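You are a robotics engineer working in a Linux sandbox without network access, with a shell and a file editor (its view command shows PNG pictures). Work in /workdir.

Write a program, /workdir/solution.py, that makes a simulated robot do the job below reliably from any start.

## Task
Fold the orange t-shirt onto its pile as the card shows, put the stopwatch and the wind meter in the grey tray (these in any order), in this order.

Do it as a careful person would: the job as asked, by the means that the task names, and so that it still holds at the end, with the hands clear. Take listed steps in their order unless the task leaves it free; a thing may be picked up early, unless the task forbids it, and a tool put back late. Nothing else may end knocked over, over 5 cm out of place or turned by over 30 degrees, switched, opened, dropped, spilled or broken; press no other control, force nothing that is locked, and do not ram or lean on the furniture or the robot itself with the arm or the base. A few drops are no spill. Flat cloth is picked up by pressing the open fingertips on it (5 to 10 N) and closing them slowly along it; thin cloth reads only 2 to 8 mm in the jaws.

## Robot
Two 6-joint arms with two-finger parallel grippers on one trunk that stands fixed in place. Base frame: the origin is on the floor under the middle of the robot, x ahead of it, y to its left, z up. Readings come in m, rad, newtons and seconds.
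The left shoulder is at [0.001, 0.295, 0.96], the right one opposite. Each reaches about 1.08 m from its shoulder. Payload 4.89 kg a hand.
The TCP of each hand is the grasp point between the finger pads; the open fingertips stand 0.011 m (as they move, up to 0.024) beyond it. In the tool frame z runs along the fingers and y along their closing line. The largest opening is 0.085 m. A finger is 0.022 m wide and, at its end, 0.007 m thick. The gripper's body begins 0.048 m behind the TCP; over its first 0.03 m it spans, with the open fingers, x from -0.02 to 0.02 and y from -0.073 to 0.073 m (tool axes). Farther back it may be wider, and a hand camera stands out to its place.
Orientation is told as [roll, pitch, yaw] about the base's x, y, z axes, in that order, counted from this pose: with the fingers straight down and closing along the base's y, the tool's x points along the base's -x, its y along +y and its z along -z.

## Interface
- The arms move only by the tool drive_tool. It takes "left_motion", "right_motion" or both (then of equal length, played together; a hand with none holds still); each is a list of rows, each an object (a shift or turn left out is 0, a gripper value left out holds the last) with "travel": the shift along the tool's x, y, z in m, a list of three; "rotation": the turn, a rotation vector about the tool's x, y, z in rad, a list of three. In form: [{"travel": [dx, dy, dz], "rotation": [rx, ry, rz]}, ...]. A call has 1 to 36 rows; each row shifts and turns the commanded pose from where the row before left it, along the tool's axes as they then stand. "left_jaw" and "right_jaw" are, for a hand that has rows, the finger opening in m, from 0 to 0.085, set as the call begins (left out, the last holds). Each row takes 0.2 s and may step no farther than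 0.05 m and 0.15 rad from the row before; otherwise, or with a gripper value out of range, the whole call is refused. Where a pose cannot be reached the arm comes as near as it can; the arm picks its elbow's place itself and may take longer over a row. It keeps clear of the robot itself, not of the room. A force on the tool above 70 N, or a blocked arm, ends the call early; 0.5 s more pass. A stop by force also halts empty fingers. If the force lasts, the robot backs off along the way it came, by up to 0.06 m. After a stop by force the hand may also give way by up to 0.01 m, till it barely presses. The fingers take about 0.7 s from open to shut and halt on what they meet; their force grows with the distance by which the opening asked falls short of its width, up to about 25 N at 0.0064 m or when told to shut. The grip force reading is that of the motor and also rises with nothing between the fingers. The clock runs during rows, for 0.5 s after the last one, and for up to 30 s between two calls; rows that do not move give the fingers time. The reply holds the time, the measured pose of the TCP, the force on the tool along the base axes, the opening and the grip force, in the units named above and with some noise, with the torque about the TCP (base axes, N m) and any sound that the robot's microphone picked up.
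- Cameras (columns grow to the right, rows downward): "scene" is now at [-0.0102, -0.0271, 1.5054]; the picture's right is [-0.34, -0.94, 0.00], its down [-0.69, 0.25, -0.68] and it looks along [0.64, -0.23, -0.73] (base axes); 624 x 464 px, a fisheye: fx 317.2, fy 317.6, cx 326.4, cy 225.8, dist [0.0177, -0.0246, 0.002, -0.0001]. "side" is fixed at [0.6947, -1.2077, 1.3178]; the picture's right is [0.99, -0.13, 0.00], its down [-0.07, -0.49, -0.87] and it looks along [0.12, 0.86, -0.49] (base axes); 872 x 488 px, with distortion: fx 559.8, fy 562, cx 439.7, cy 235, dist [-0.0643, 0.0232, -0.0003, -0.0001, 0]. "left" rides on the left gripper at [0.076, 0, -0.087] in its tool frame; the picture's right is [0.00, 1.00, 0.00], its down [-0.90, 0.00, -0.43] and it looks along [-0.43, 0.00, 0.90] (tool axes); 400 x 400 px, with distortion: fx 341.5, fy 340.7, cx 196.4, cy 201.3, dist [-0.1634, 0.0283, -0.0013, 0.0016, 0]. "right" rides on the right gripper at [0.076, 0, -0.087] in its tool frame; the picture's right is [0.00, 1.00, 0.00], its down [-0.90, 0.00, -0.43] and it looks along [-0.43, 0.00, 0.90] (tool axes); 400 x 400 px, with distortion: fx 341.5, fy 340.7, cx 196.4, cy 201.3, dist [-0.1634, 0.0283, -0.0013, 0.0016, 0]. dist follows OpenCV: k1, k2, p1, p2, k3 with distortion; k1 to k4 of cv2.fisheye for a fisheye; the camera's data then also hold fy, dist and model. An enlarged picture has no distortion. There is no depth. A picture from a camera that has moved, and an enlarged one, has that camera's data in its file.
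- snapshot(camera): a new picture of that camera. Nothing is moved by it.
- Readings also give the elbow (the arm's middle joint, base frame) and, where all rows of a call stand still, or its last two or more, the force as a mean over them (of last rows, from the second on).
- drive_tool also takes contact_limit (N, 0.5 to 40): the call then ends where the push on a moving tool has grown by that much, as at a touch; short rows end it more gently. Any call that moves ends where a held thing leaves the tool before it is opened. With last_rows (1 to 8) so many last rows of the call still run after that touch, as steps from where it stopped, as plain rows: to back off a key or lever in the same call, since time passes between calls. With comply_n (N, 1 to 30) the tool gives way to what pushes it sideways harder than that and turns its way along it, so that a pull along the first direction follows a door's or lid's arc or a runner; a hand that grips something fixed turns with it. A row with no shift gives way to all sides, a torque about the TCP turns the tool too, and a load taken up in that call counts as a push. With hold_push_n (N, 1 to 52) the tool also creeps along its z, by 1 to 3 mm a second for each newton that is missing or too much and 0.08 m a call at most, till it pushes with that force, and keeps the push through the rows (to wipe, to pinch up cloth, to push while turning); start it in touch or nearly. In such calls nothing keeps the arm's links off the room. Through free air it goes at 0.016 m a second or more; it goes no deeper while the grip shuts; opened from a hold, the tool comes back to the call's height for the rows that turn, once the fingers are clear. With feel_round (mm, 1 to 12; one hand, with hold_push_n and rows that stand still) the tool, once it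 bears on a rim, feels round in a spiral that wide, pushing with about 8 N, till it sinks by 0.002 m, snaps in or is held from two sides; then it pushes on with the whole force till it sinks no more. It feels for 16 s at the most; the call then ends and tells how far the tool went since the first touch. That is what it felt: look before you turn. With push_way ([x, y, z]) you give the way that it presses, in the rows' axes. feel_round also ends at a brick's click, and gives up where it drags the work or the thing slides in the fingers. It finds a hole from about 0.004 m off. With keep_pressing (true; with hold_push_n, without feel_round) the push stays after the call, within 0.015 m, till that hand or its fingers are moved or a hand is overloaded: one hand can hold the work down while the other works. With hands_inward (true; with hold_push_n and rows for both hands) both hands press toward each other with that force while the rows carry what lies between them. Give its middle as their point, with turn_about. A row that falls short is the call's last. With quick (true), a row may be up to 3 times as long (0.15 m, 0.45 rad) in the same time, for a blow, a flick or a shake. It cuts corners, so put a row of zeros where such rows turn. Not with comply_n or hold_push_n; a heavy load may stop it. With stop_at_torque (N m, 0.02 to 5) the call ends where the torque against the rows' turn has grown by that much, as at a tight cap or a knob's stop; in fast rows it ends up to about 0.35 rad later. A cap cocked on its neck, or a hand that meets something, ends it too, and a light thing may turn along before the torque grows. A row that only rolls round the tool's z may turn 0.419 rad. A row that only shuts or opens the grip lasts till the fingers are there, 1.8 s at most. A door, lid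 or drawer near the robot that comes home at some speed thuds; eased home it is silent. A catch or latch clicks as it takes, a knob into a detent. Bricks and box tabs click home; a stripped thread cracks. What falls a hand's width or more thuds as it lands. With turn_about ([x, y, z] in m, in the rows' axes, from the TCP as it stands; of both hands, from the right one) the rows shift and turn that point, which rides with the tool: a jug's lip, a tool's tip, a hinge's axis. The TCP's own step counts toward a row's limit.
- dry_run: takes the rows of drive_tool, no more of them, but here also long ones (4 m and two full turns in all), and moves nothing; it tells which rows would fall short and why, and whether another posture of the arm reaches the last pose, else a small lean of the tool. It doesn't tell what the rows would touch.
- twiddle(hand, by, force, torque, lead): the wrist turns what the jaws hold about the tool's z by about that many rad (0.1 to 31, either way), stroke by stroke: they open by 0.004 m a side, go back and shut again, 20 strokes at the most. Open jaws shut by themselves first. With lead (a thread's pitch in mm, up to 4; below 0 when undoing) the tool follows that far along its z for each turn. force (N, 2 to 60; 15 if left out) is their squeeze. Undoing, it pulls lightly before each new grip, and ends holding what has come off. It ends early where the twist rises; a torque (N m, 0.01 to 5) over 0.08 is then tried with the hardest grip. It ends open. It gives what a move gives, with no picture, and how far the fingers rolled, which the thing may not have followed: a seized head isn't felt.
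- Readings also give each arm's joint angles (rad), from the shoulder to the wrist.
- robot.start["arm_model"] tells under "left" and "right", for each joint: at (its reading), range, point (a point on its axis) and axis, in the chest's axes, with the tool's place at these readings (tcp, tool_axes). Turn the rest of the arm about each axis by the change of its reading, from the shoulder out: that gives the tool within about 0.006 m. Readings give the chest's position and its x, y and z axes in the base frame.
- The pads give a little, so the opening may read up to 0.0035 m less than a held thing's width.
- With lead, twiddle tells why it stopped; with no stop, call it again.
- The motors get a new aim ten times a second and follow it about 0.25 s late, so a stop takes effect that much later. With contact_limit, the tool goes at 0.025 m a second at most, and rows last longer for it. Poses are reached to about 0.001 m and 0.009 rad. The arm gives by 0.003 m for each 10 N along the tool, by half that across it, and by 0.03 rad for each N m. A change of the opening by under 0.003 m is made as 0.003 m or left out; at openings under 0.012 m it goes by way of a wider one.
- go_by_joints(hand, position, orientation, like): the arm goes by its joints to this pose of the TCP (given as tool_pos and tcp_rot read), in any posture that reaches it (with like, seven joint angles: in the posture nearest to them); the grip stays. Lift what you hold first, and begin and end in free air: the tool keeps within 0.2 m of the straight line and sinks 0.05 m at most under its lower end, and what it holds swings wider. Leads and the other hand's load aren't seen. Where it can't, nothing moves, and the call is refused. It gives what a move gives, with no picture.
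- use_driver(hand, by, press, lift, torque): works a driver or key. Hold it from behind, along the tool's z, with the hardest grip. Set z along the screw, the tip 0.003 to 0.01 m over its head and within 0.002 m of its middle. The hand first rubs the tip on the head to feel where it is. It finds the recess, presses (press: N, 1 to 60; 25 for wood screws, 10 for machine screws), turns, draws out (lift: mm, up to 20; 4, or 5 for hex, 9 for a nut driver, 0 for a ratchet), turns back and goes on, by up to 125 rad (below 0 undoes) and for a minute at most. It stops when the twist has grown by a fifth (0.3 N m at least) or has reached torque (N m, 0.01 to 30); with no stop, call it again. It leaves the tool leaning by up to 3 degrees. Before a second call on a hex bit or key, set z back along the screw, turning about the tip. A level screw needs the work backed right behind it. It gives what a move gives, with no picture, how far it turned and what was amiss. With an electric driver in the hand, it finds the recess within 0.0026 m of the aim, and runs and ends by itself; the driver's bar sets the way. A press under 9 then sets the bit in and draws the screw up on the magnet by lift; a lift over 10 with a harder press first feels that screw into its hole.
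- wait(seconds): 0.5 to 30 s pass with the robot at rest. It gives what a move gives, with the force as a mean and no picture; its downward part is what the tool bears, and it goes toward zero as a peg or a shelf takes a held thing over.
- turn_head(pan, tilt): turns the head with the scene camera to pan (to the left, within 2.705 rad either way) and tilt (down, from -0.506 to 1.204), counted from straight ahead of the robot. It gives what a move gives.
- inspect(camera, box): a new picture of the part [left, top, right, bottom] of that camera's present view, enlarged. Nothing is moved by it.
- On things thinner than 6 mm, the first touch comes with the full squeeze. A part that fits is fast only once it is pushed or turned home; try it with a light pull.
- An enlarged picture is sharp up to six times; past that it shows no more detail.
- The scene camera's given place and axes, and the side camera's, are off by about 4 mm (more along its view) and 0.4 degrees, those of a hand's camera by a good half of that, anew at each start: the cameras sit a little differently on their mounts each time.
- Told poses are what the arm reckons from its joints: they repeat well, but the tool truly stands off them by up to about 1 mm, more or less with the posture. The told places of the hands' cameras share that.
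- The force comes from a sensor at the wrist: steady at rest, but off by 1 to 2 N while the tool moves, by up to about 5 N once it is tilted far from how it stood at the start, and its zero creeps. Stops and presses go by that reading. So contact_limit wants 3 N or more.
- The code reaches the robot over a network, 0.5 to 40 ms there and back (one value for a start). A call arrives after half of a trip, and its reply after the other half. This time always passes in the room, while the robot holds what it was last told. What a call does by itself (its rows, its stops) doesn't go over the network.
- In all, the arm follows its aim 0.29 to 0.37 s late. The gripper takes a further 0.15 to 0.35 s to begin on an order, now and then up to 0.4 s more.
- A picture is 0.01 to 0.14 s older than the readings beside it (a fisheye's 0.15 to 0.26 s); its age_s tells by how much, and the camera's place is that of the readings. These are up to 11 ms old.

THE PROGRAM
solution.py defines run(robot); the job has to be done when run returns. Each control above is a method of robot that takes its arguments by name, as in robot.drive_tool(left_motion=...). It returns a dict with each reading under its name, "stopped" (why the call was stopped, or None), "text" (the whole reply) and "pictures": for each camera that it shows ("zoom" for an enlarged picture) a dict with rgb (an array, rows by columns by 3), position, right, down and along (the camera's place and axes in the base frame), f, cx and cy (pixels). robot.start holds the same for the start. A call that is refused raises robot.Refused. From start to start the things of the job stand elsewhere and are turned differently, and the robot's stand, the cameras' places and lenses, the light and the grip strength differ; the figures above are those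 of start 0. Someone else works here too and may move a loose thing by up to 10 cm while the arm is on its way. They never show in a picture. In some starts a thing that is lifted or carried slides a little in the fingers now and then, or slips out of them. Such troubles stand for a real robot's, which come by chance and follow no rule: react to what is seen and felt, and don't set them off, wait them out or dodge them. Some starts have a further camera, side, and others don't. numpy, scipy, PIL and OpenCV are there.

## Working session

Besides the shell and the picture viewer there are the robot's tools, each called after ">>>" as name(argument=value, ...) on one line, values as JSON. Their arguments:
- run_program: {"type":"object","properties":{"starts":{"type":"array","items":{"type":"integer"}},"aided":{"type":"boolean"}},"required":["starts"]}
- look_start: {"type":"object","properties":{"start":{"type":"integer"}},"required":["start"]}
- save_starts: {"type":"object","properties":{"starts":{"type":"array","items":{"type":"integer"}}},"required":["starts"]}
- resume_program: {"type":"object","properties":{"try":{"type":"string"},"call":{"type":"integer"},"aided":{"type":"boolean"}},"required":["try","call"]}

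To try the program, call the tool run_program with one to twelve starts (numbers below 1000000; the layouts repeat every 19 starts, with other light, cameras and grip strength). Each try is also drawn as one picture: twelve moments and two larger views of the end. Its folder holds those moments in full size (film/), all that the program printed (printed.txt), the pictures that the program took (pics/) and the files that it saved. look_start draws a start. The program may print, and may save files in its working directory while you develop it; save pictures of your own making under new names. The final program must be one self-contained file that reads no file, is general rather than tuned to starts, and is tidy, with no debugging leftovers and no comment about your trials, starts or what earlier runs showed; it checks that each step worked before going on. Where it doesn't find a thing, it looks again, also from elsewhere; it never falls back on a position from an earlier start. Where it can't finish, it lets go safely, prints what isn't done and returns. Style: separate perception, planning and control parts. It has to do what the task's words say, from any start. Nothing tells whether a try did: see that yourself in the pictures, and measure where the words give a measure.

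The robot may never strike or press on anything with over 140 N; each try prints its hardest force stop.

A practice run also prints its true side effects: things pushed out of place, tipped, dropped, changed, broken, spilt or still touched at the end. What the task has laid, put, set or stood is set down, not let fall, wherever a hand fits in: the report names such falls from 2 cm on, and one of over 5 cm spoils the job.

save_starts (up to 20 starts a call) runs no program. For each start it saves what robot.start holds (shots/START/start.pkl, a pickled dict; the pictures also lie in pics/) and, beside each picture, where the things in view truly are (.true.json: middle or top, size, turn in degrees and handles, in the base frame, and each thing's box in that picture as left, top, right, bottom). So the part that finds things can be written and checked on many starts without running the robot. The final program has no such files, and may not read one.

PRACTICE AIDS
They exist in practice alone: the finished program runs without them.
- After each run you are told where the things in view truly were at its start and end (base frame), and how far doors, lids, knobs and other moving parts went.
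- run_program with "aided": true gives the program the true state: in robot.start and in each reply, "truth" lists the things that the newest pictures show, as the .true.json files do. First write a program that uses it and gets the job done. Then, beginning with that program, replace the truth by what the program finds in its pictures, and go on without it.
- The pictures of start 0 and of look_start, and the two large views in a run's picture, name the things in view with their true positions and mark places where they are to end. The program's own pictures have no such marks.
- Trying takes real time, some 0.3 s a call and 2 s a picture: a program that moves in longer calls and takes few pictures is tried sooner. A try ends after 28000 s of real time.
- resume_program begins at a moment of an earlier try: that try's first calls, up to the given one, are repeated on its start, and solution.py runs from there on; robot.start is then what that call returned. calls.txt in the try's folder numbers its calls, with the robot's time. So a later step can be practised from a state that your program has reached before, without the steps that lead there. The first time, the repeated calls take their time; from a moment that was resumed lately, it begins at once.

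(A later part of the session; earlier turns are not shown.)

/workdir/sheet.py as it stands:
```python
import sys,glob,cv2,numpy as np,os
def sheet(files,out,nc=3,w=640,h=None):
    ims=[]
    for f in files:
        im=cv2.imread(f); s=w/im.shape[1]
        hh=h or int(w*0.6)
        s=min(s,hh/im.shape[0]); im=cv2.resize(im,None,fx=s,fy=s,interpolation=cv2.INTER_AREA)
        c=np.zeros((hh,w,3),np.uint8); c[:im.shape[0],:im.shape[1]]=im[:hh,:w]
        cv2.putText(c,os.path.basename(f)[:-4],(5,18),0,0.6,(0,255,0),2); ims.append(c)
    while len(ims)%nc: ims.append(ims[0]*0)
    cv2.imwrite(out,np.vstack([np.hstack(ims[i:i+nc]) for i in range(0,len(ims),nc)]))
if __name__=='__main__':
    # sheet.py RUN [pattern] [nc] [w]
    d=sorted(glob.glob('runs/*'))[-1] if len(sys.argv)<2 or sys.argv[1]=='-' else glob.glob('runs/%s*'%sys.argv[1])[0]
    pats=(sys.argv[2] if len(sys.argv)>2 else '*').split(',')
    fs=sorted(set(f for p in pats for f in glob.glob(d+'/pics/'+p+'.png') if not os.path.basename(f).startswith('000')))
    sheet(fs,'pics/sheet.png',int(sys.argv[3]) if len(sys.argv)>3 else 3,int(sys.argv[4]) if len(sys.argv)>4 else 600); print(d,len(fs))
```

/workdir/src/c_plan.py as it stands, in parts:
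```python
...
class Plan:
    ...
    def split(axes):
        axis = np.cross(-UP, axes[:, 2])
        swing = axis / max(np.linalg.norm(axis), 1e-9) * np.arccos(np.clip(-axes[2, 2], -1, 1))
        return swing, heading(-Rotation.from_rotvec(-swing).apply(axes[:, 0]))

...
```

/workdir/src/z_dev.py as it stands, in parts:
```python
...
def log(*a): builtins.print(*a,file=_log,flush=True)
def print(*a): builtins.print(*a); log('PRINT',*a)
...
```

View /tmp/s.png

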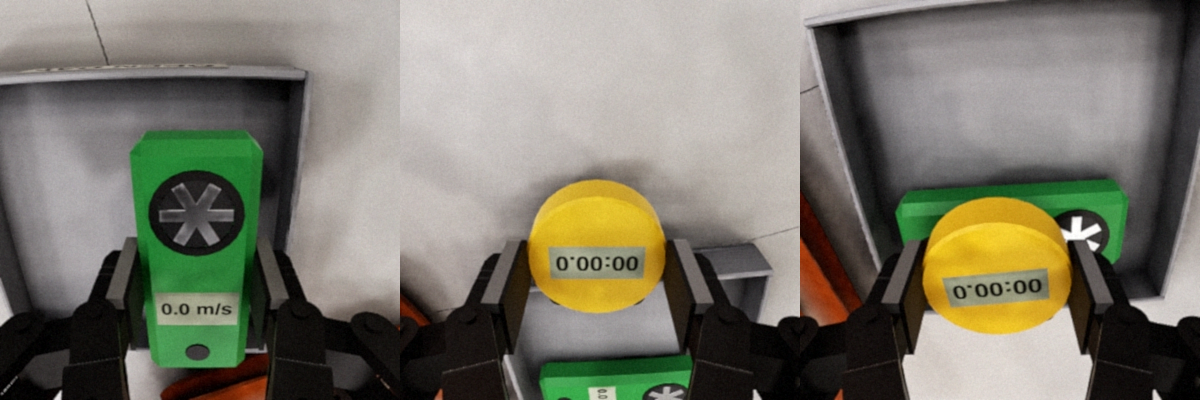

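```bash
cd /workdir; awk '/TABLE/{f=1} /m_19/{f=0} f' runs/022_start0/log.txt | grep -vE "^travel" | cut -c1-200
```

```text
TABLE 0.7392
plan plan_sides_in cost 0.75 slack -0.000 {'left': -1, 'right': 1} left cpu 3.7
plan plan_halving cost 0.30 slack -0.000 {'right': 1, 'left': -1} left cpu 3.7
LAYOUT [0.854, 0.035, 0] -1 left [0.781, 0.41, 0] ('right', 'left') cpu 9
SPOT  [0.729, 0.746, 74]
FOUND tray [0.734, 0.348, 74] err [ 2. -2.] 0 m_08
plan plan_carry cost 0.00 slack 0.071 {'left': 1} left cpu 0.0
take<carry t=78.6 r=128 |l [0.675, 0.136, 0.806] F[0.6, 0.2, 0.5] op 0.0307 g 0 
take<carry t=80.5 r=130 |l [0.675, 0.136, 0.776] F[0.1, 0.3, 0.9] op 0.0307 g 0 
set_jaws<take t=82.2 r=132 |l [0.675, 0.136, 0.776] F[0.4, 0.1, 0.6] op 0.0029 g 20 
carry<move t=86.9 r=142 |l [0.67, 0.534, 0.782] F[0.2, -0.1, 0.4] op 0.0029 g 21 
lower<carry t=88.0 r=144 |l [0.67, 0.534, 0.782] F[-0.1, -0.4, 1.6] op 0.0029 g 20 [('stopped', "stopped in row 3 (left hand): the force on the tool changed by as much as was asked; the commanded pose
set_jaws<release t=89.3 r=146 |l [0.67, 0.534, 0.782] F[0.4, -0.5, 0.5] op 0.0301 g 0 
release<carry t=90.6 r=148 |l [0.67, 0.534, 0.842] F[0.9, 0.2, 0.0] op 0.0301 g 0 
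FOUND tray [0.732, 0.747, 72] err [2. 1.] -2 m_09
FOUND t-shirt [0.851, 0.004, 0]  m_10
plan plan_sides_in cost 0.74 slack -0.000 {'left': -1, 'right': 1} left cpu 3.9
pinch<pinch_both t=119.5 r=195 |l [0.631, -0.325, 0.766] F[0.4, 0.5, 0.8] op 0.0365 g 0 
set_jaws<pinch t=125.4 r=249 |l [0.631, -0.325, 0.767] F[1.5, 0.2, 6.6] op 0.0072 g 2 
set_jaws<pinch t=127.3 r=266 |l [0.631, -0.325, 0.767] F[0.8, 0.4, 0.3] op 0.0360 g 0 
pinch<pinch_both t=128.3 r=274 |l [0.631, -0.325, 0.765] F[1.4, -0.2, 5.3] op 0.0365 g 0 
set_jaws<pinch t=129.9 r=285 |l [0.631, -0.325, 0.765] F[0.0, 1.5, 8.1] op 0.0368 g 0 
set_jaws<pinch t=131.4 r=300 |l [0.631, -0.325, 0.766] F[1.3, -0.6, 8.3] op 0.0035 g 25 
pinch_both<fold_sides t=132.7 r=314 |l [0.636, -0.318, 0.768] F[1.0, 0.7, 0.8] op 0.0032 g 24 
pinch<pinch_both t=141.5 r=401 |r [1.055, -0.323, 0.768] F[0.5, -1.4, 0.3] op 0.0365 g 0 
set_jaws<pinch t=147.4 r=452 |r [1.058, -0.324, 0.768] F[-1.2, -1.1, 6.1] op 0.0035 g 9 
lay_cloth<fold_sides t=151.3 r=480 |l [0.633, -0.284, 1.152] F[1.5, 0.7, -0.6] op 0.0032 g 25 |r [1.052, -0.294, 1.142] F[0.0, -2.1, -2.3] op 0.0035 g 9 
lay_cloth<fold_sides t=154.6 r=503 |l [0.637, -0.068, 0.96] F[0.7, 0.9, 0.5] op 0.0032 g 25 |r [1.051, -0.077, 0.954] F[0.0, -2.1, -2.1] op 0.0035 g 9 
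lay_cloth<fold_sides t=157.9 r=532 |l [0.638, -0.283, 0.779] F[0.1, 0.7, 0.5] op 0.0032 g 25 |r [1.057, -0.298, 0.772] F[-0.7, 0.0, -2.3] op 0.0035 g 9 
set_jaws<lay_cloth t=159.2 r=542 |l [0.638, -0.283, 0.778] F[0.4, 0.6, 0.3] op 0.0184 g 0 |r [1.057, -0.298, 0.772] F[-0.3, -0.2, -2.8] op 0.0176 g 0 
lay_cloth<fold_sides t=161.4 r=557 |l [0.637, -0.319, 0.874] F[1.2, 1.0, 0.4] op 0.0184 g 0 |r [1.058, -0.331, 0.869] F[-0.2, -0.6, -2.9] op 0.0176 g 0 
FOLD  [0.839, 0.019, 4] L 0.483 W 0.183 out 0.011 m_11
FOUND pile [0.961, 0.407, 1] err [-3. -2.] 0 top [0.964, 0.409, 1] low [0.972, 0.413, -1] m_12
plan plan_slide cost 0.00 slack -0.000 {'left': 1} left cpu 0.1
slide<fetch_pile t=187.9 r=588 |l [0.966, 0.176, 0.795] F[1.3, 0.3, 1.0] op 0.0800 g 0 
set_jaws<slide t=189.6 r=592 |l [0.966, 0.176, 0.788] F[-4.2, 0.2, 11.6] op 0.0819 g 5 
slide<fetch_pile t=192.5 r=598 |l [0.783, 0.18, 0.787] F[7.3, -0.5, 16.4] op 0.0829 g 8 
slide<fetch_pile t=194.3 r=603 |l [0.78, 0.18, 0.836] F[0.7, 0.5, -0.1] op 0.0851 g 0 
FOUND pile [0.786, 0.41, -3] err [ 5. -1.] -3 top [0.782, 0.412, 0] low [0.791, 0.415, -3] m_13
plan plan_halving cost 0.29 slack -0.000 {'right': 1, 'left': -1} left cpu 3.8
pinch<pinch_both t=209.4 r=636 |l [0.827, -0.161, 0.766] F[1.0, 0.8, 0.9] op 0.0605 g 0 |r [0.834, -0.264, 0.766] F[-0.1, 0.4, 0.2] op 0.0605 g 0 
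set_jaws<pinch t=212.6 r=674 |l [0.827, -0.161, 0.769] F[1.2, 0.4, 6.5] op 0.0067 g 19 |r [0.834, -0.263, 0.77] F[0.9, 0.1, 5.9] op 0.0077 g 20 
lay_cloth<fold_onto_pile t=213.7 r=688 |r [0.832, -0.265, 0.808] F[-0.1, 0.8, -1.1] op 0.0072 g 20 |l [0.825, -0.159, 0.809] F[0.8, 0.1, -0.1] op 0.0067 g 18 
lay_cloth<fold_onto_pile t=219.6 r=754 |r [0.914, 0.116, 1.082] F[0.4, -0.3, -2.7] op 0.0072 g 19 |l [0.93, 0.225, 1.087] F[0.0, -0.1, 0.2] op 0.0067 g 19 
lay_cloth<fold_onto_pile t=224.1 r=814 |r [0.663, 0.132, 0.807] F[0.9, -3.3, -3.2] op 0.0067 g 18 |l [0.667, 0.237, 0.809] F[1.2, 1.5, -1.7] op 0.0064 g 18 
set_jaws<lay_cloth t=225.4 r=828 |l [0.667, 0.237, 0.809] F[0.8, 2.1, -1.7] op 0.0237 g 0 |r [0.663, 0.132, 0.807] F[0.6, -3.6, -1.4] op 0.0237 g 0 
lay_cloth<fold_onto_pile t=227.3 r=839 |r [0.609, 0.137, 0.897] F[0.8, -2.0, -2.5] op 0.0240 g 0 |l [0.614, 0.238, 0.897] F[0.9, 0.9, -0.8] op 0.0237 g 0 
FOLD  [0.782, 0.413, -3] L 0.243 W 0.199 out 0.004 m_14
TRUE  top 0.043 [-8.  5.] [[78, 61, 6], [78, -19, 5], [47, 61, 31], [41, -3, 9], [117, -7, 2]]
PUSH  wall 0.0 off -0.007 to [0.96, 0.407, 1] slack 0.066
push<push_pile t=247.3 r=869 |l [0.632, 0.18, 0.755] F[0.1, 0.7, 0.3] op 0.0851 g 0 
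push<push_pile t=256.0 r=1020 |l [0.83, 0.168, 0.756] F[-0.2, 0.7, 0.9] op 0.0851 g 0 
push<push_pile t=257.7 r=1026 |l [0.807, 0.167, 0.85] F[0.8, 0.6, -1.0] op 0.0851 g 0 
FOUND pile [0.958, 0.413, -1] err [7. 5.] -3 top [0.951, 0.408, 2] low [0.959, 0.414, 0] m_15
TRUE  top 0.043 [4. 5.] [[90, 62, 5], [90, -17, 5], [58, 63, 31], [54, -2, 8], [127, -5, -9]]
FOUND tray [0.732, 0.747, 72] err [2. 1.] -2 m_16
plan plan_carry cost 0.00 slack 0.071 {'left': 1} left cpu 0.1
take<carry t=271.7 r=1049 |l [0.674, 0.538, 0.805] F[0.4, 0.5, 0.4] op 0.0312 g 0 
take<carry t=273.5 r=1052 |l [0.674, 0.536, 0.776] F[0.9, 0.0, 1.1] op 0.0312 g 0 
set_jaws<take t=275.2 r=1055 |l [0.674, 0.536, 0.776] F[0.7, 0.0, 0.8] op 0.0029 g 21 
carry<move t=279.9 r=1064 |l [0.671, 0.141, 0.78] F[0.7, 0.5, -0.8] op 0.0029 g 20 
lower<carry t=281.3 r=1067 |l [0.671, 0.141, 0.776] F[0.8, 0.5, 0.9] op 0.0029 g 20 [('stopped', "stopped in row 4 (left hand): the force on the tool changed by as much as was asked; the commanded pos
set_jaws<release t=282.6 r=1069 |l [0.671, 0.141, 0.776] F[0.6, 0.3, 0.5] op 0.0301 g 0 
release<carry t=283.7 r=1071 |l [0.671, 0.141, 0.836] F[0.9, 0.1, 0.1] op 0.0301 g 0 
FOUND tray [0.733, 0.35, 77] err [3. 0.] 3 m_17
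FOUND tray [0.731, 0.35, 74] err [1. 0.] 0 m_18
```

```bash
cd /workdir; ls runs | tr '\n' ' '; ls runs/019* | head -30 | tr '\n' ' '; for d in runs/01[6-9]*; do echo $d; grep -hE "set_jaws" $d/log.txt 2>/dev/null | grep -E "g [1-9]" | cut -c1-170 | head -4; done | head -90; sed -n 38,50p runs/022_start0/calls.txt | cut -c1-300
```

```text
002_start0 003_start3 004_start11 004_start13 004_start8 005_start13 006_start13 006_start2 006_start6 006_start8 007_start0 007_start1 007_start10 007_start11 007_start13 007_start17 007_start2 007_start3 007_start4 007_start6 007_start8 007_start9 008_start0 008_start1 008_start10 008_start11 008_start13 008_start17 008_start2 008_start3 008_start4 008_start6 008_start8 008_start9 009_start0 009_start1 009_start11 009_start13 009_start17 009_start2 009_start4 009_start6 009_start8 010_start0 010_start1 010_start11 010_start13 010_start2 010_start3 010_start4 010_start6 010_start8 011_start0 011_start1 011_start11 011_start13 011_start17 011_start2 011_start3 011_start4 011_start5 012_start0 012_start1 012_start11 012_start13 012_start17 012_start2 012_start3 012_start4 012_start5 012_start6 012_start8 012_start9 013_start0 013_start1 013_start11 013_start13 013_start17 013_start2 013_start3 013_start4 013_start5 013_start6 013_start8 013_start9 014_start0 015_start0 015_start1 015_start13 015_start17 015_start2 015_start3 015_start4 015_start5 015_start6 015_start7 015_start8 015_start9 016_start0 016_start1 016_start11 016_start13 016_start17 016_start2 016_start3 016_start4 016_start5 016_start6 016_start8 016_start9 017_start8 018_start19 018_start23 018_start25 018_start27 018_start30 018_start32 018_start35 018_start48 019_start27 020_start27 021_start19 021_start25 021_start30 021_start32 021_start48 021_start54 022_start0 calls.txt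 film film.png log.txt pics printed.txt solution.py runs/016_start0
set_jaws<move_tray t=5.7 r=6 |l [0.756, 0.184, 0.775] F[1.2, -0.2, -0.1] op 0.0029 g 20 
set_jaws<pinch t=28.6 r=127 |l [0.629, -0.327, 0.767] F[-0.1, 0.9, 5.8] op 0.0051 g 4 
set_jaws<pinch t=39.7 r=294 |r [1.054, -0.328, 0.768] F[0.7, -2.2, 6.0] op 0.0032 g 21 
set_jaws<slide t=70.1 r=469 |l [0.969, 0.178, 0.79] F[-0.4, 0.3, 6.3] op 0.0808 g 2 
runs/016_start1
set_jaws<move_tray t=5.9 r=7 |l [0.693, 0.158, 0.775] F[0.3, 0.2, 0.3] op 0.0027 g 37 
set_jaws<pinch t=27.3 r=71 |l [0.629, -0.327, 0.767] F[-0.9, 0.3, 5.8] op 0.0027 g 42 
set_jaws<pinch t=38.5 r=273 |r [1.052, -0.327, 0.768] F[-0.9, -0.4, 6.0] op 0.0027 g 42 
set_jaws<slide t=69.3 r=456 |l [0.97, 0.178, 0.79] F[-1.7, 0.1, 7.0] op 0.0808 g 3 
runs/016_start11
set_jaws<shift_thing t=7.7 r=10 |l [0.889, 0.189, 0.765] F[0.5, 0.4, 0.1] op 0.0399 g 35 
set_jaws<shift_thing t=33.4 r=47 |l [0.979, 0.227, 0.763] F[1.5, 0.4, -0.5] op 0.0584 g 36 
set_jaws<move_tray t=53.7 r=80 |l [0.3, 0.668, 0.775] F[-0.1, 0.2, -0.2] op 0.0028 g 31 
set_jaws<pinch t=72.0 r=148 |l [0.774, 0.727, 0.767] F[-0.3, -0.1, 6.9] op 0.0032 g 36 |r [0.468, 0.422, 0.769] F[-0.1, 0.3, 5.9] op 0.0032 g 36 
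runs/016_start13
set_jaws<shift_thing t=7.7 r=10 |l [0.876, 0.29, 0.765] F[-0.2, 0.5, 0.9] op 0.0572 g 39 
set_jaws<move_tray t=26.6 r=36 |l [0.347, 0.629, 0.777] F[0.1, 0.4, 0.5] op 0.0028 g 34 
set_jaws<pinch t=48.1 r=187 |l [0.809, 0.693, 0.767] F[-0.1, 0.0, 6.0] op 0.0040 g 14 |r [0.504, 0.387, 0.767] F[1.8, 0.5, 7.3] op 0.0036 g 13 
set_jaws<slide t=76.6 r=410 |l [0.526, 0.848, 0.79] F[-1.4, -0.9, 7.5] op 0.0808 g 2 
runs/016_start17
set_jaws<move_tray t=5.7 r=7 |l [0.702, 0.083, 0.775] F[0.2, -0.3, 0.0] op 0.0028 g 37 
set_jaws<pinch t=25.4 r=57 |l [0.635, -0.232, 0.767] F[0.6, -0.1, 5.5] op 0.0028 g 42 
set_jaws<pinch t=37.8 r=248 |r [1.049, -0.233, 0.766] F[-2.1, 0.9, 5.8] op 0.0000 g 34 
set_jaws<slide t=68.8 r=448 |l [0.969, 0.078, 0.792] F[-1.3, 0.2, 6.7] op 0.0800 g 2 
runs/016_start2
set_jaws<move_tray t=5.5 r=6 |l [0.721, 0.16, 0.775] F[-0.1, 0.1, -0.5] op 0.0029 g 27 
set_jaws<pinch t=26.5 r=101 |l [0.628, -0.327, 0.768] F[-0.8, 0.5, 6.2] op 0.0031 g 32 
set_jaws<pinch t=36.6 r=255 |r [1.054, -0.328, 0.767] F[-1.2, -0.7, 7.2] op 0.0029 g 32 
set_jaws<slide t=67.9 r=434 |l [0.97, 0.178, 0.79] F[-1.2, 0.0, 7.3] op 0.0816 g 2 
runs/016_start3
set_jaws<move_tray t=5.9 r=7 |l [0.689, 0.179, 0.776] F[-0.2, -0.5, 0.5] op 0.0028 g 32 
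set_jaws<pinch t=29.5 r=152 |l [0.628, -0.326, 0.767] F[-0.8, -1.2, 5.6] op 0.0040 g 6 
set_jaws<pinch t=43.6 r=344 |r [1.054, -0.327, 0.769] F[-1.4, 0.4, 7.0] op 0.0036 g 6 
set_jaws<slide t=75.8 r=540 |l [0.97, 0.178, 0.791] F[-1.7, -0.3, 6.9] op 0.0804 g 2 
runs/016_start4
set_jaws<move_tray t=5.8 r=6 |l [0.702, 0.112, 0.775] F[0.0, -0.1, 0.9] op 0.0029 g 31 
set_jaws<pinch t=29.5 r=118 |l [0.632, -0.182, 0.766] F[0.4, -1.2, 5.9] op 0.0040 g 8 
set_jaws<pinch t=40.0 r=292 |r [1.037, -0.184, 0.767] F[-1.3, 0.1, 6.1] op 0.0032 g 36 
set_jaws<slide t=69.7 r=479 |l [0.97, 0.128, 0.791] F[0.3, -1.0, 5.8] op 0.0808 g 2 
runs/016_start5
set_jaws<move_tray t=6.2 r=7 |l [0.704, 0.172, 0.776] F[-0.4, 0.0, 1.4] op 0.0027 g 17 
set_jaws<pinch t=27.9 r=157 |l [0.631, -0.133, 0.766] F[0.7, 0.0, 6.1] op 0.0040 g 6 |r [1.023, -0.133, 0.768] F[-1.2, -0.2, 5.7] op 0.0047 g 4 
set_jaws<slide t=54.5 r=348 |l [0.97, 0.178, 0.79] F[-1.2, -0.1, 6.5] op 0.0813 g 2 
set_jaws<pinch t=72.6 r=402 |l [0.842, -0.094, 0.765] F[-1.2, 1.8, 9.4] op 0.0512 g 1 |r [0.842, -0.217, 0.765] F[-1.4, -1.4, 9.5] op 0.0512 g 2 
runs/016_start6
set_jaws<move_tray t=5.7 r=7 |l [0.713, 0.066, 0.775] F[0.5, 1.0, 0.5] op 0.0028 g 21 
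set_jaws<pinch t=26.9 r=93 |l [0.635, -0.233, 0.767] F[-0.8, 0.5, 6.9] op 0.0032 g 25 
set_jaws<pinch t=39.4 r=263 |r [1.048, -0.234, 0.768] F[0.0, 0.7, 6.4] op 0.0037 g 25 
set_jaws<slide t=69.5 r=433 |l [0.97, 0.078, 0.792] F[-2.3, -0.3, 7.1] op 0.0807 g 2 
runs/016_start8
set_jaws<shift_thing t=7.6 r=9 |l [0.846, 0.154, 0.764] F[-0.8, 0.1, 1.5] op 0.0399 g 24 
set_jaws<shift_thing t=30.6 r=41 |l [0.798, 0.259, 0.765] F[-0.5, 0.2, 1.0] op 0.0584 g 24 
set_jaws<move_tray t=46.7 r=66 |l [0.306, 0.719, 0.777] F[0.1, -0.2, 0.1] op 0.0028 g 20 
set_jaws<pinch t=67.0 r=173 |l [0.774, 0.727, 0.767] F[-1.3, -1.0, 6.2] op 0.0035 g 24 |r [0.469, 0.422, 0.767] F[2.0, 0.0, 6.0] op 0.0035 g 24 
runs/016_start9
set_jaws<move_tray t=5.8 r=7 |l [0.738, 0.186, 0.775] F[-0.2, -0.2, 0.1] op 0.0027 g 29 
set_jaws<pinch t=30.2 r=128 |l [0.628, -0.328, 0.768] F[1.9, 1.4, 6.5] op 0.0043 g 4 
set_jaws<pinch t=39.4 r=253 |r [1.054, -0.328, 0.767] F[-0.9, -2.8, 6.0] op 0.0027 g 30 
set_jaws<slide t=69.5 r=423 |l [0.97, 0.178, 0.791] F[-2.2, 0.8, 6.7] op 0.0807 g 3 
runs/017_start8
runs/018_start19
runs/018_start23
runs/018_start25
runs/018_start27
runs/018_start30
runs/018_start32
runs/018_start35
runs/018_start48
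runs/019_start27
38 119.5 s drive_tool
39 125.4 s drive_tool
40 127.3 s drive_tool
41 128.3 s drive_tool
42 129.9 s drive_tool
43 131.4 s drive_tool
44 132.7 s drive_tool
45 140.6 s drive_tool
46 141.5 s drive_tool
47 147.4 s drive_tool
48 151.3 s drive_tool
49 154.6 s drive_tool
50 157.9 s drive_tool
```

```bash
cd /workdir; for s in 0 3 5 9; do echo == $s; grep -A6 -m1 "set_jaws<pinch" runs/016_start$s/log.txt | cut -c1-190; done; grep -n -A22 "def pinch(" runs/016_start3/solution.py; for d in runs/018*; do echo $d; grep -E "pinch" $d/log.txt | grep -E "g [1-9]" | cut -c1-170; done
```

```text
== 0
set_jaws<pinch t=28.6 r=127 |l [0.629, -0.327, 0.767] F[-0.1, 0.9, 5.8] op 0.0051 g 4 
pinch_both<main t=29.9 r=155 |l [0.632, -0.321, 0.77] F[1.0, 0.4, 1.2] op 0.0045 g 2 
travel<pinch t=35.9 r=244 |r [1.051, -0.327, 0.784] F[0.6, -1.3, -0.1] op 0.0365 g 0 
pinch<pinch_both t=36.8 r=255 |r [1.052, -0.328, 0.768] F[0.9, -1.7, 1.0] op 0.0365 g 0 
set_jaws<pinch t=39.7 r=294 |r [1.054, -0.328, 0.768] F[0.7, -2.2, 6.0] op 0.0032 g 21 
main<run t=43.6 r=341 |l [0.628, -0.25, 1.153] F[1.3, 0.3, 0.1] op 0.0045 g 2 |r [1.046, -0.261, 1.143] F[0.2, -2.1, -2.2] op 0.0032 g 20 
main<run t=46.8 r=382 |l [0.632, -0.033, 0.96] F[1.3, 0.0, 0.3] op 0.0045 g 2 |r [1.045, -0.043, 0.954] F[0.6, -2.0, -2.8] op 0.0029 g 20 
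== 3
set_jaws<pinch t=29.5 r=152 |l [0.628, -0.326, 0.767] F[-0.8, -1.2, 5.6] op 0.0040 g 6 
pinch_both<main t=30.9 r=178 |l [0.633, -0.32, 0.771] F[0.0, -0.4, 0.1] op 0.0040 g 5 
travel<pinch t=36.9 r=252 |r [1.051, -0.327, 0.783] F[0.3, 0.4, -0.2] op 0.0356 g 0 
pinch<pinch_both t=37.7 r=262 |r [1.051, -0.327, 0.768] F[-0.1, 0.0, 1.2] op 0.0356 g 0 
set_jaws<pinch t=43.6 r=344 |r [1.054, -0.327, 0.769] F[-1.4, 0.4, 7.0] op 0.0036 g 6 
main<run t=47.5 r=385 |l [0.629, -0.248, 1.153] F[0.4, -0.1, -0.3] op 0.0040 g 6 |r [1.045, -0.261, 1.144] F[-0.2, -0.4, 0.1] op 0.0036 g 7 
main<run t=50.7 r=410 |l [0.632, -0.033, 0.961] F[0.3, -0.4, 0.2] op 0.0040 g 5 |r [1.045, -0.043, 0.953] F[0.2, 0.6, -0.1] op 0.0036 g 7 
== 5
set_jaws<pinch t=27.9 r=157 |l [0.631, -0.133, 0.766] F[0.7, 0.0, 6.1] op 0.0040 g 6 |r [1.023, -0.133, 0.768] F[-1.2, -0.2, 5.7] op 0.0047 g 4 
main<run t=31.8 r=214 |l [0.631, -0.061, 1.151] F[0.3, -0.4, 0.2] op 0.0040 g 6 |r [1.014, -0.068, 1.142] F[-1.2, 0.4, 0.8] op 0.0045 g 3 
main<run t=35.1 r=249 |l [0.631, -0.28, 0.962] F[0.1, -0.3, 0.6] op 0.0040 g 5 |r [1.021, -0.286, 0.96] F[-0.6, -0.1, 0.3] op 0.0045 g 4 
main<run t=38.4 r=293 |l [0.63, -0.06, 0.776] F[-0.1, 1.0, 0.7] op 0.0040 g 5 |r [1.015, -0.07, 0.774] F[-0.2, -0.3, 1.8] op 0.0045 g 3 
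set_jaws<main t=39.7 r=312 |l [0.63, -0.06, 0.776] F[-0.6, 1.1, 0.7] op 0.0180 g 0 |r [1.015, -0.07, 0.774] F[0.2, -0.2, 1.8] op 0.0185 g 0 
main<run t=41.3 r=326 |l [0.63, -0.025, 0.874] F[-0.1, 1.0, -0.1] op 0.0180 g 0 |r [1.016, -0.034, 0.87] F[-0.3, 0.8, 1.2] op 0.0185 g 0 
travel<look t=47.2 r=334 |r [0.847, -0.234, 1.136] F[-0.4, 1.0, -0.8] op 0.0853 g 0 
== 9
set_jaws<pinch t=30.2 r=128 |l [0.628, -0.328, 0.768] F[1.9, 1.4, 6.5] op 0.0043 g 4 
pinch_both<main t=31.5 r=153 |l [0.633, -0.321, 0.771] F[0.1, 0.1, -0.7] op 0.0039 g 4 
travel<pinch t=36.1 r=214 |r [1.051, -0.327, 0.782] F[0.0, -2.2, 1.3] op 0.0359 g 0 
pinch<pinch_both t=37.0 r=224 |r [1.052, -0.327, 0.769] F[0.3, -2.4, 1.3] op 0.0359 g 0 
set_jaws<pinch t=39.4 r=253 |r [1.054, -0.328, 0.767] F[-0.9, -2.8, 6.0] op 0.0027 g 30 
main<run t=43.3 r=298 |l [0.628, -0.25, 1.153] F[1.1, 0.9, -1.0] op 0.0039 g 4 |r [1.046, -0.259, 1.146] F[-0.3, -3.8, 1.4] op 0.0027 g 30 
main<run t=46.4 r=338 |l [0.632, -0.034, 0.961] F[0.7, 0.1, -0.2] op 0.0039 g 4 |r [1.043, -0.043, 0.953] F[-0.1, -4.0, 1.3] op 0.0027 g 31 
655:    def pinch(self, poses, opening, holding=(), layers=0.003, force=6):
656-        """Press the open fingertips on the cloth at the (tip, axes) given and close them along it."""
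657-        def at(height):
658-            return {h: tip_pose(tip + (height + tip_sag(axes, opening)) * UP, axes, opening)
659-                    for h, (tip, axes) in poses.items()}
660-
661-        self.travel(at(layers + 0.015), {h: opening for h in poses}, holding)
662-        self.follow({h: [pose] for h, pose in at(layers).items()})
663-        if force > 6:
664-            self.set_jaws({h: opening for h in poses}, 4, hold_push_n=force)
665-        self.set_jaws({h: 0.0 for h in poses}, 2, hold_push_n=force)
666-        return {h: self.opening(h) for h in poses}
667-
668-    def pinch_both(self, plan, opening, layers=0.003, force=6):
669-        """The two pinches that begin a plan: at once, or the first hand leaning aside for the second."""
670-        first, second = plan.first, other(plan.first)
671-        keys = {h: (plan.tips[h][0], plan.axes[h][int(h == second)]) for h in HANDS}
672-        aside = plan.axes[first][1]
673-        if gap(*(self.arms[h].solve(*tip_pose(*keys[h])) for h in HANDS)) > ARM_GAP - 0.004:
674-            return self.pinch(keys, opening, layers=layers, force=force)
675-        found = self.pinch({first: keys[first]}, opening, layers=layers, force=force)
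676-        self.follow({first: [tip_pose(plan.tips[first][1] + (layers + 0.005 + tip_sag(aside, 0)) * UP, aside)]})
677-        return {**found, **self.pinch({second: keys[second]}, opening, [first], layers, force)}
runs/018_start19
runs/018_start23
runs/018_start25
runs/018_start27
runs/018_start30
runs/018_start32
runs/018_start35
runs/018_start48
```

```bash
cd /workdir; python3 - <<'E'
import glob,re
A=[];B=[]
for f in sorted(glob.glob('runs/0[012]*/log.txt')):
    L=open(f).read().split('\n')
    for i,l in enumerate(L):
        if l.startswith('set_jaws<pinch'):
            m=re.findall(r'op ([\d.]+) g (\d+)',l)
            if all(float(o)>0.02 for o,g in m): continue
            dt=float(re.search(r't=([\d.]+)',l)[1])-float(re.search(r't=([\d.]+)',L[i-1])[1]) if 't=' in L[i-1] else 0
            (B if L[i-1].startswith('set_jaws<pinch') else A).append((f[5:16],round(dt,1),m))
print(len(A),len(B))
import numpy as np
for X in (A,B):
    g=np.array([[float(o),int(g),dt] for _,dt,m in X for o,g in m]); print(len(g),'weak',(g[:,1]<10).sum(),'empty',(g[:,0]<0.0015).sum(), 'maxop',np.sort(g[:,0])[-8:])
    print([(o,int(f),d) for o,f,d in g.tolist() if f<12])
print(B)
E
```

```text
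193 10
292 weak 79 empty 7 maxop [0.0077 0.0077 0.0077 0.0079 0.0079 0.0084 0.0087 0.0399]
[(0.004, 8, 6.0), (0.0045, 5, 6.0), (0.0045, 5, 6.0), (0.0056, 4, 5.9), (0.0032, 5, 5.9), (0.0036, 9, 5.9), (0.0046, 9, 5.9), (0.0028, 8, 5.9), (0.0059, 9, 5.9), (0.0048, 6, 5.9), (0.0032, 10, 5.8), (0.0048, 7, 5.8), (0.0048, 7, 5.9), (0.0043, 9, 5.8), (0.0043, 5, 5.8), (0.0036, 11, 5.9), (0.0036, 4, 5.9), (0.0044, 5, 6.6), (0.0039, 5, 5.8), (0.0084, 3, 5.8), (0.0046, 5, 5.8), (0.0073, 8, 5.8), (0.0056, 3, 5.9), (0.0053, 4, 5.9), (0.0032, 10, 5.9), (0.004, 9, 5.9), (0.0055, 4, 5.9), (0.0036, 10, 5.9), (0.0048, 6, 5.9), (0.0048, 11, 5.8), (0.004, 10, 5.9), (0.0035, 9, 6.0), (0.0077, 5, 5.9), (0.0065, 5, 5.9), (0.0068, 10, 5.9), (0.0065, 9, 5.8), (0.0048, 7, 5.9), (0.0079, 10, 5.9), (0.0051, 4, 5.9), (0.0045, 6, 5.9), (0.0046, 8, 5.9), (0.0077, 6, 5.9), (0.0048, 9, 5.9), (0.004, 10, 5.9), (0.0036, 11, 5.9), (0.0072, 10, 5.9), (0.006, 8, 5.9), (0.006, 4, 5.8), (0.0067, 2, 5.9), (0.0067, 11, 5.9), (0.0044, 4, 5.8), (0.0043, 10, 5.9), (0.0048, 4, 5.9), (0.0048, 4, 5.9), (0.0036, 8, 5.9), (0.0044, 6, 5.9), (0.0041, 10, 5.9), (0.0036, 9, 5.8), (0.004, 6, 5.9), (0.0036, 7, 5.9), (0.0036, 8, 5.9), (0.0067, 5, 5.9), (0.0053, 3, 5.8), (0.0053, 3, 5.9), (0.0055, 4, 5.8), (0.0043, 5, 5.9), (0.004, 8, 5.9), (0.0032, 10, 5.9), (0.0045, 4, 6.0), (0.0041, 6, 5.9), (0.006, 9, 5.9), (0.0064, 8, 5.9), (0.0041, 11, 5.9), (0.0041, 4, 5.8), (0.006, 6, 5.8), (0.0052, 5, 5.9), (0.0036, 10, 5.9), (0.0043, 9, 6.1), (0.004, 6, 5.9), (0.0047, 4, 5.9), (0.0076, 4, 5.8), (0.0048, 3, 5.8), (0.0087, 3, 5.8), (0.0049, 4, 5.9), (0.0038, 7, 5.9), (0.0039, 9, 5.9), (0.0066, 7, 5.9), (0.0051, 4, 5.9), (0.004, 6, 5.8), (0.0036, 6, 5.9), (0.004, 8, 5.8), (0.004, 6, 6.0), (0.0047, 4, 6.0), (0.0043, 4, 5.9), (0.0072, 2, 5.9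), (0.0035, 9, 5.9)]
17 weak 3 empty 0 maxop [0.0075 0.0076 0.008  0.008  0.008  0.0082 0.0086 0.0092]
[(0.0092, 7, 2.1), (0.0048, 8, 5.8), (0.0039, 5, 5.8)]
[('016_start13', 5.9, [('0.0068', '16'), ('0.0068', '33')]), ('016_start17', 2.1, [('0.0056', '30'), ('0.0092', '7')]), ('016_start2/', 5.8, [('0.0067', '15'), ('0.0065', '14')]), ('016_start3/', 5.9, [('0.0076', '20'), ('0.0080', '19')]), ('016_start5/', 2.5, [('0.0075', '15'), ('0.0067', '14')]), ('016_start6/', 5.8, [('0.0048', '8'), ('0.0039', '5')]), ('016_start8/', 2.9, [('0.0080', '24')]), ('016_start8/', 3.7, [('0.0080', '23')]), ('016_start9/', 3.3, [('0.0082', '32'), ('0.0086', '30')]), ('022_start0/', 1.5, [('0.0035', '25')])]
```

```bash
cd /workdir; grep -l "left the tool" runs/0[01]*/log.txt | while read f; do grep -H "left the tool" $f | cut -c1-230; done | head -30; tail -22 /tmp/m/17/log.txt | cut -c1-200; python3 -c "
from sheet import sheet
import glob
f=sorted(glob.glob('/tmp/m/6/m_*map.png'))
sheet([f[0],f[-1]],'/tmp/s.png',2,600,600)"
```

```text
runs/007_start9/log.txt:fold t=57.4 real=494  | l p[0.6498, -0.0735, 0.7764] r[0.843, 0.005, -1.379] F[4.9, 2.8, 1.2] op 0.0000 g 26 | r p[0.6487, -0.4094, 0.7915] r[0.841, 0.0, -1.862] F[-1.2, -3.9, 2.8] op 0.0023 g 6 [('stopped'
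runs/008_start9/log.txt:fold t=59.1 real=837  | l p[0.732, -0.0518, 0.7918] r[0.717, -0.012, -1.445] F[4.2, 2.1, 0.7] op 0.0000 g 26 | r p[0.7172, -0.3843, 0.8245] r[0.717, -0.003, -1.881] F[-1.5, -2.9, 2.4] op 0.0035 g 5 [('stopp
runs/009_start1/log.txt:main<run t=125.0 r=1231 |l [0.705, -0.011, 0.773] F[-1.4, 1.8, 3.3] op 0.0088 g 42 [('stopped', 'stopped in row 2 (left hand): the held thing left the tool; the commanded pose is now the measured one')]
runs/009_start6/log.txt:shift_thing<main t=7.7 r=17 |r [0.68, -0.799, 0.795] F[-0.1, -0.2, -0.1] op 0.0000 g 18 [('stopped', 'stopped in row 8 (right hand): the held thing left the tool; the commanded pose is now the measured one'
runs/010_start6/log.txt:travel<shift_thing t=24.6 r=43 |r [0.879, -0.779, 0.825] F[0.1, 0.0, -0.2] op 0.0060 g 0 [('stopped', 'stopped in row 15 (right hand): the held thing left the tool; the commanded pose is now the measured on
runs/010_start6/log.txt:<run_path>.Trouble: an arm was stopped on its way: stopped in row 15 (right hand): the held thing left the tool; the commanded pose is now the measured one
runs/010_start8/log.txt:travel<shift_thing t=9.3 r=15 |l [0.837, 0.232, 0.869] F[-0.2, -0.4, 0.7] op 0.0000 g 18 [('stopped', 'stopped in row 5 (left hand): the held thing left the tool; the commanded pose is now the measured one'
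runs/010_start8/log.txt:<run_path>.Trouble: an arm was stopped on its way: stopped in row 5 (left hand): the held thing left the tool; the commanded pose is now the measured one
runs/013_start8/log.txt:travel<shift_thing t=9.1 r=13 |l [0.849, 0.217, 0.87] F[-0.2, -0.3, 0.6] op 0.0000 g 18 [('stopped', 'stopped in row 5 (left hand): the held thing left the tool; the commanded pose is now the measured one')
runs/013_start8/log.txt:<run_path>.Trouble: an arm was stopped on its way: stopped in row 5 (left hand): the held thing left the tool; the commanded pose is now the measured one
runs/014_start0/log.txt:main<run t=19.9 r=57 |l [0.932, 0.159, 0.79] F[0.6, 0.3, 3.5] op 0.0800 g 1 [('stopped', 'stopped in row 5 (left hand): the held thing left the tool; the commanded pose is now the measured one')]
runs/015_start0/log.txt:slide<main t=78.7 r=506 |l [0.786, 0.151, 0.851] F[0.5, 0.4, -0.4] op 0.0792 g 0 [('stopped', 'stopped in row 3 (left hand): the held thing left the tool; the commanded pose is now the measured one')]
runs/015_start0/log.txt:slide<main t=127.9 r=1173 |l [0.96, 0.178, 0.888] F[0.3, 0.4, 0.1] op 0.0803 g 0 [('stopped', 'stopped in row 3 (left hand): the held thing left the tool; the commanded pose is now the measured one')]
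runs/015_start1/log.txt:slide<main t=75.9 r=531 |l [0.787, 0.15, 0.853] F[-0.1, 0.6, -0.6] op 0.0801 g 0 [('stopped', 'stopped in row 3 (left hand): the held thing left the tool; the commanded pose is now the measured one')]
runs/015_start13/log.txt:slide<main t=134.9 r=1217 |l [0.525, 0.847, 0.885] F[-0.2, 0.4, -0.6] op 0.0792 g 0 [('stopped', 'stopped in row 3 (left hand): the held thing left the tool; the commanded pose is now the measured one')]
runs/015_start17/log.txt:slide<main t=80.8 r=533 |l [0.78, 0.05, 0.859] F[-0.2, 0.3, -0.5] op 0.0792 g 0 [('stopped', 'stopped in row 3 (left hand): the held thing left the tool; the commanded pose is now the measured one')]
runs/015_start17/log.txt:slide<main t=136.6 r=1271 |l [0.948, 0.078, 0.885] F[0.2, 0.0, -0.6] op 0.0796 g 0 [('stopped', 'stopped in row 3 (left hand): the held thing left the tool; the commanded pose is now the measured one')]
runs/015_start2/log.txt:slide<main t=77.9 r=566 |l [0.785, 0.15, 0.853] F[-1.1, -0.3, -0.5] op 0.0797 g 0 [('stopped', 'stopped in row 3 (left hand): the held thing left the tool; the commanded pose is now the measured one')]
runs/015_start2/log.txt:slide<main t=128.5 r=1291 |l [0.96, 0.178, 0.885] F[-1.1, 0.7, -1.7] op 0.0797 g 0 [('stopped', 'stopped in row 3 (left hand): the held thing left the tool; the commanded pose is now the measured one')]
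runs/015_start3/log.txt:slide<main t=73.8 r=496 |l [0.786, 0.15, 0.854] F[-0.6, -0.5, 0.2] op 0.0804 g 0 [('stopped', 'stopped in row 3 (left hand): the held thing left the tool; the commanded pose is now the measured one')]
runs/015_start4/log.txt:slide<main t=74.4 r=535 |l [0.784, 0.1, 0.851] F[0.5, -0.9, 0.1] op 0.0800 g 0 [('stopped', 'stopped in row 3 (left hand): the held thing left the tool; the commanded pose is now the measured one')]
runs/015_start5/log.txt:slide<main t=58.2 r=362 |l [0.786, 0.152, 0.852] F[0.0, -0.5, 0.6] op 0.0805 g 0 [('stopped', 'stopped in row 3 (left hand): the held thing left the tool; the commanded pose is now the measured one')]
runs/015_start6/log.txt:slide<main t=72.3 r=501 |l [0.78, 0.051, 0.858] F[0.8, 0.3, 0.1] op 0.0780 g 0 [('stopped', 'stopped in row 3 (left hand): the held thing left the tool; the commanded pose is now the measured one')]
runs/015_start7/log.txt:slide<main t=56.0 r=393 |l [0.784, 0.101, 0.851] F[0.1, 0.3, 0.2] op 0.0795 g 0 [('stopped', 'stopped in row 3 (left hand): the held thing left the tool; the commanded pose is now the measured one')]
runs/015_start7/log.txt:slide<main t=102.3 r=1104 |l [0.956, 0.128, 0.883] F[-0.2, -0.5, 0.7] op 0.0795 g 0 [('stopped', 'stopped in row 3 (left hand): the held thing left the tool; the commanded pose is now the measured one')]
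runs/015_start8/log.txt:slide<main t=107.3 r=485 |l [0.408, 0.57, 0.85] F[-0.5, -0.5, -0.1] op 0.0794 g 0 [('stopped', 'stopped in row 3 (left hand): the held thing left the tool; the commanded pose is now the measured one')]
runs/015_start8/log.txt:slide<main t=190.5 r=1500 |l [0.491, 0.882, 0.886] F[-0.2, 0.2, -0.4] op 0.0794 g 0 [('stopped', 'stopped in row 3 (left hand): the held thing left the tool; the commanded pose is now the measured one')]
runs/015_start9/log.txt:slide<main t=75.5 r=480 |l [0.786, 0.151, 0.852] F[0.5, 0.4, -0.7] op 0.0784 g 0 [('stopped', 'stopped in row 3 (left hand): the held thing left the tool; the commanded pose is now the measured one')]
runs/015_start9/log.txt:slide<main t=131.4 r=1273 |l [0.959, 0.179, 0.878] F[0.6, 0.2, 0.0] op 0.0800 g 0 [('stopped', 'stopped in row 3 (left hand): the held thing left the tool; the commanded pose is now the measured one')]
runs/016_start11/log.txt:push<straight t=190.9 r=1160 |l [0.48, 0.562, 0.751] F[-4.5, 3.8, 9.0] op 0.0875 g 0 [('stopped', 'stopped in row 5 (left hand): the held thing left the tool; the commanded pose is now the measured one')]
pinch_both<fold_sides t=88.1 r=27 |l [0.636, -0.231, 0.774] F[0.0, 0.0, 0.0] op 0.0035 g 24 
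PRINT Stopped because the arms are in each other's way
let_go<give_up t=88.8 r=27 |l [0.636, -0.231, 0.768] F[0.0, 0.0, 0.0] op 0.0035 g 24 
set_jaws<let_go t=89.5 r=27 |l [0.636, -0.231, 0.768] F[0.0, 0.0, 0.0] op 0.0235 g 0 
rise<let_go t=90.4 r=27 |l [0.636, -0.231, 0.848] F[0.0, 0.0, 0.0] op 0.0235 g 0 
travel<picture_of t=95.5 r=27 |l [0.709, 0.367, 1.011] F[0.0, 0.0, 0.0] op 0.0850 g 0 |r [0.212, -0.811, 1.16] F[0.0, 0.0, 0.0] op 0.0850 g 0 
FOUND tray [0.705, 0.74, 5]  m_11
plan plan_carry cost 0.00 slack 0.071 {'left': 1} left cpu 0.0
travel<approach t=102.6 r=29 |l [0.643, 0.404, 0.886] F[0.0, 0.0, 0.0] op 0.0850 g 0 |r [0.212, -0.811, 1.16] F[0.0, 0.0, 0.0] op 0.0850 g 0 
take<carry t=103.7 r=29 |l [0.643, 0.404, 0.806] F[0.0, 0.0, 0.0] op 0.0310 g 0 
take<carry t=105.0 r=29 |l [0.643, 0.404, 0.776] F[0.0, 0.0, 0.0] op 0.0310 g 0 
set_jaws<take t=105.9 r=29 |l [0.643, 0.404, 0.776] F[0.0, 0.0, 0.0] op 0.0030 g 24 
carry<move t=110.4 r=29 |l [0.641, 0.01, 0.782] F[0.0, 0.0, 0.0] op 0.0030 g 24 
lower<carry t=111.7 r=29 |l [0.641, 0.01, 0.776] F[0.0, 0.0, 0.0] op 0.0030 g 24 [('stopped', 'stopped in row 1: touch')]
set_jaws<release t=112.4 r=29 |l [0.641, 0.01, 0.776] F[0.0, 0.0, 0.0] op 0.0300 g 0 
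release<carry t=113.5 r=29 |l [0.641, 0.01, 0.836] F[0.0, 0.0, 0.0] op 0.0300 g 0 
travel<picture_of t=116.6 r=29 |l [0.731, 0.053, 1.011] F[0.0, 0.0, 0.0] op 0.0850 g 0 |r [0.212, -0.811, 1.16] F[0.0, 0.0, 0.0] op 0.0850 g 0 
FOUND tray [0.703, 0.346, 5]  m_12
travel<rest t=122.5 r=31 |l [0.212, 0.812, 1.16] F[0.0, 0.0, 0.0] op 0.0850 g 0 |r [0.212, -0.811, 1.16] F[0.0, 0.0, 0.0] op 0.0850 g 0 
PRINT Not done: folding the t-shirt onto its pile; putting the wind meter in the tray; putting the stopwatch in the tray
END
PRINT WORLD 17 {'pile': ([0.966, 0.408, 1], [0.966, 0.408, 1]), 'tray': ([0.703, 0.346, 5], [0.703, 0.346, 9]), 'stopwatch': ([0.826, -0.284, 15], [0.826, -0.284, 15]), 'wind meter': ([0.842, -0.391, 
```

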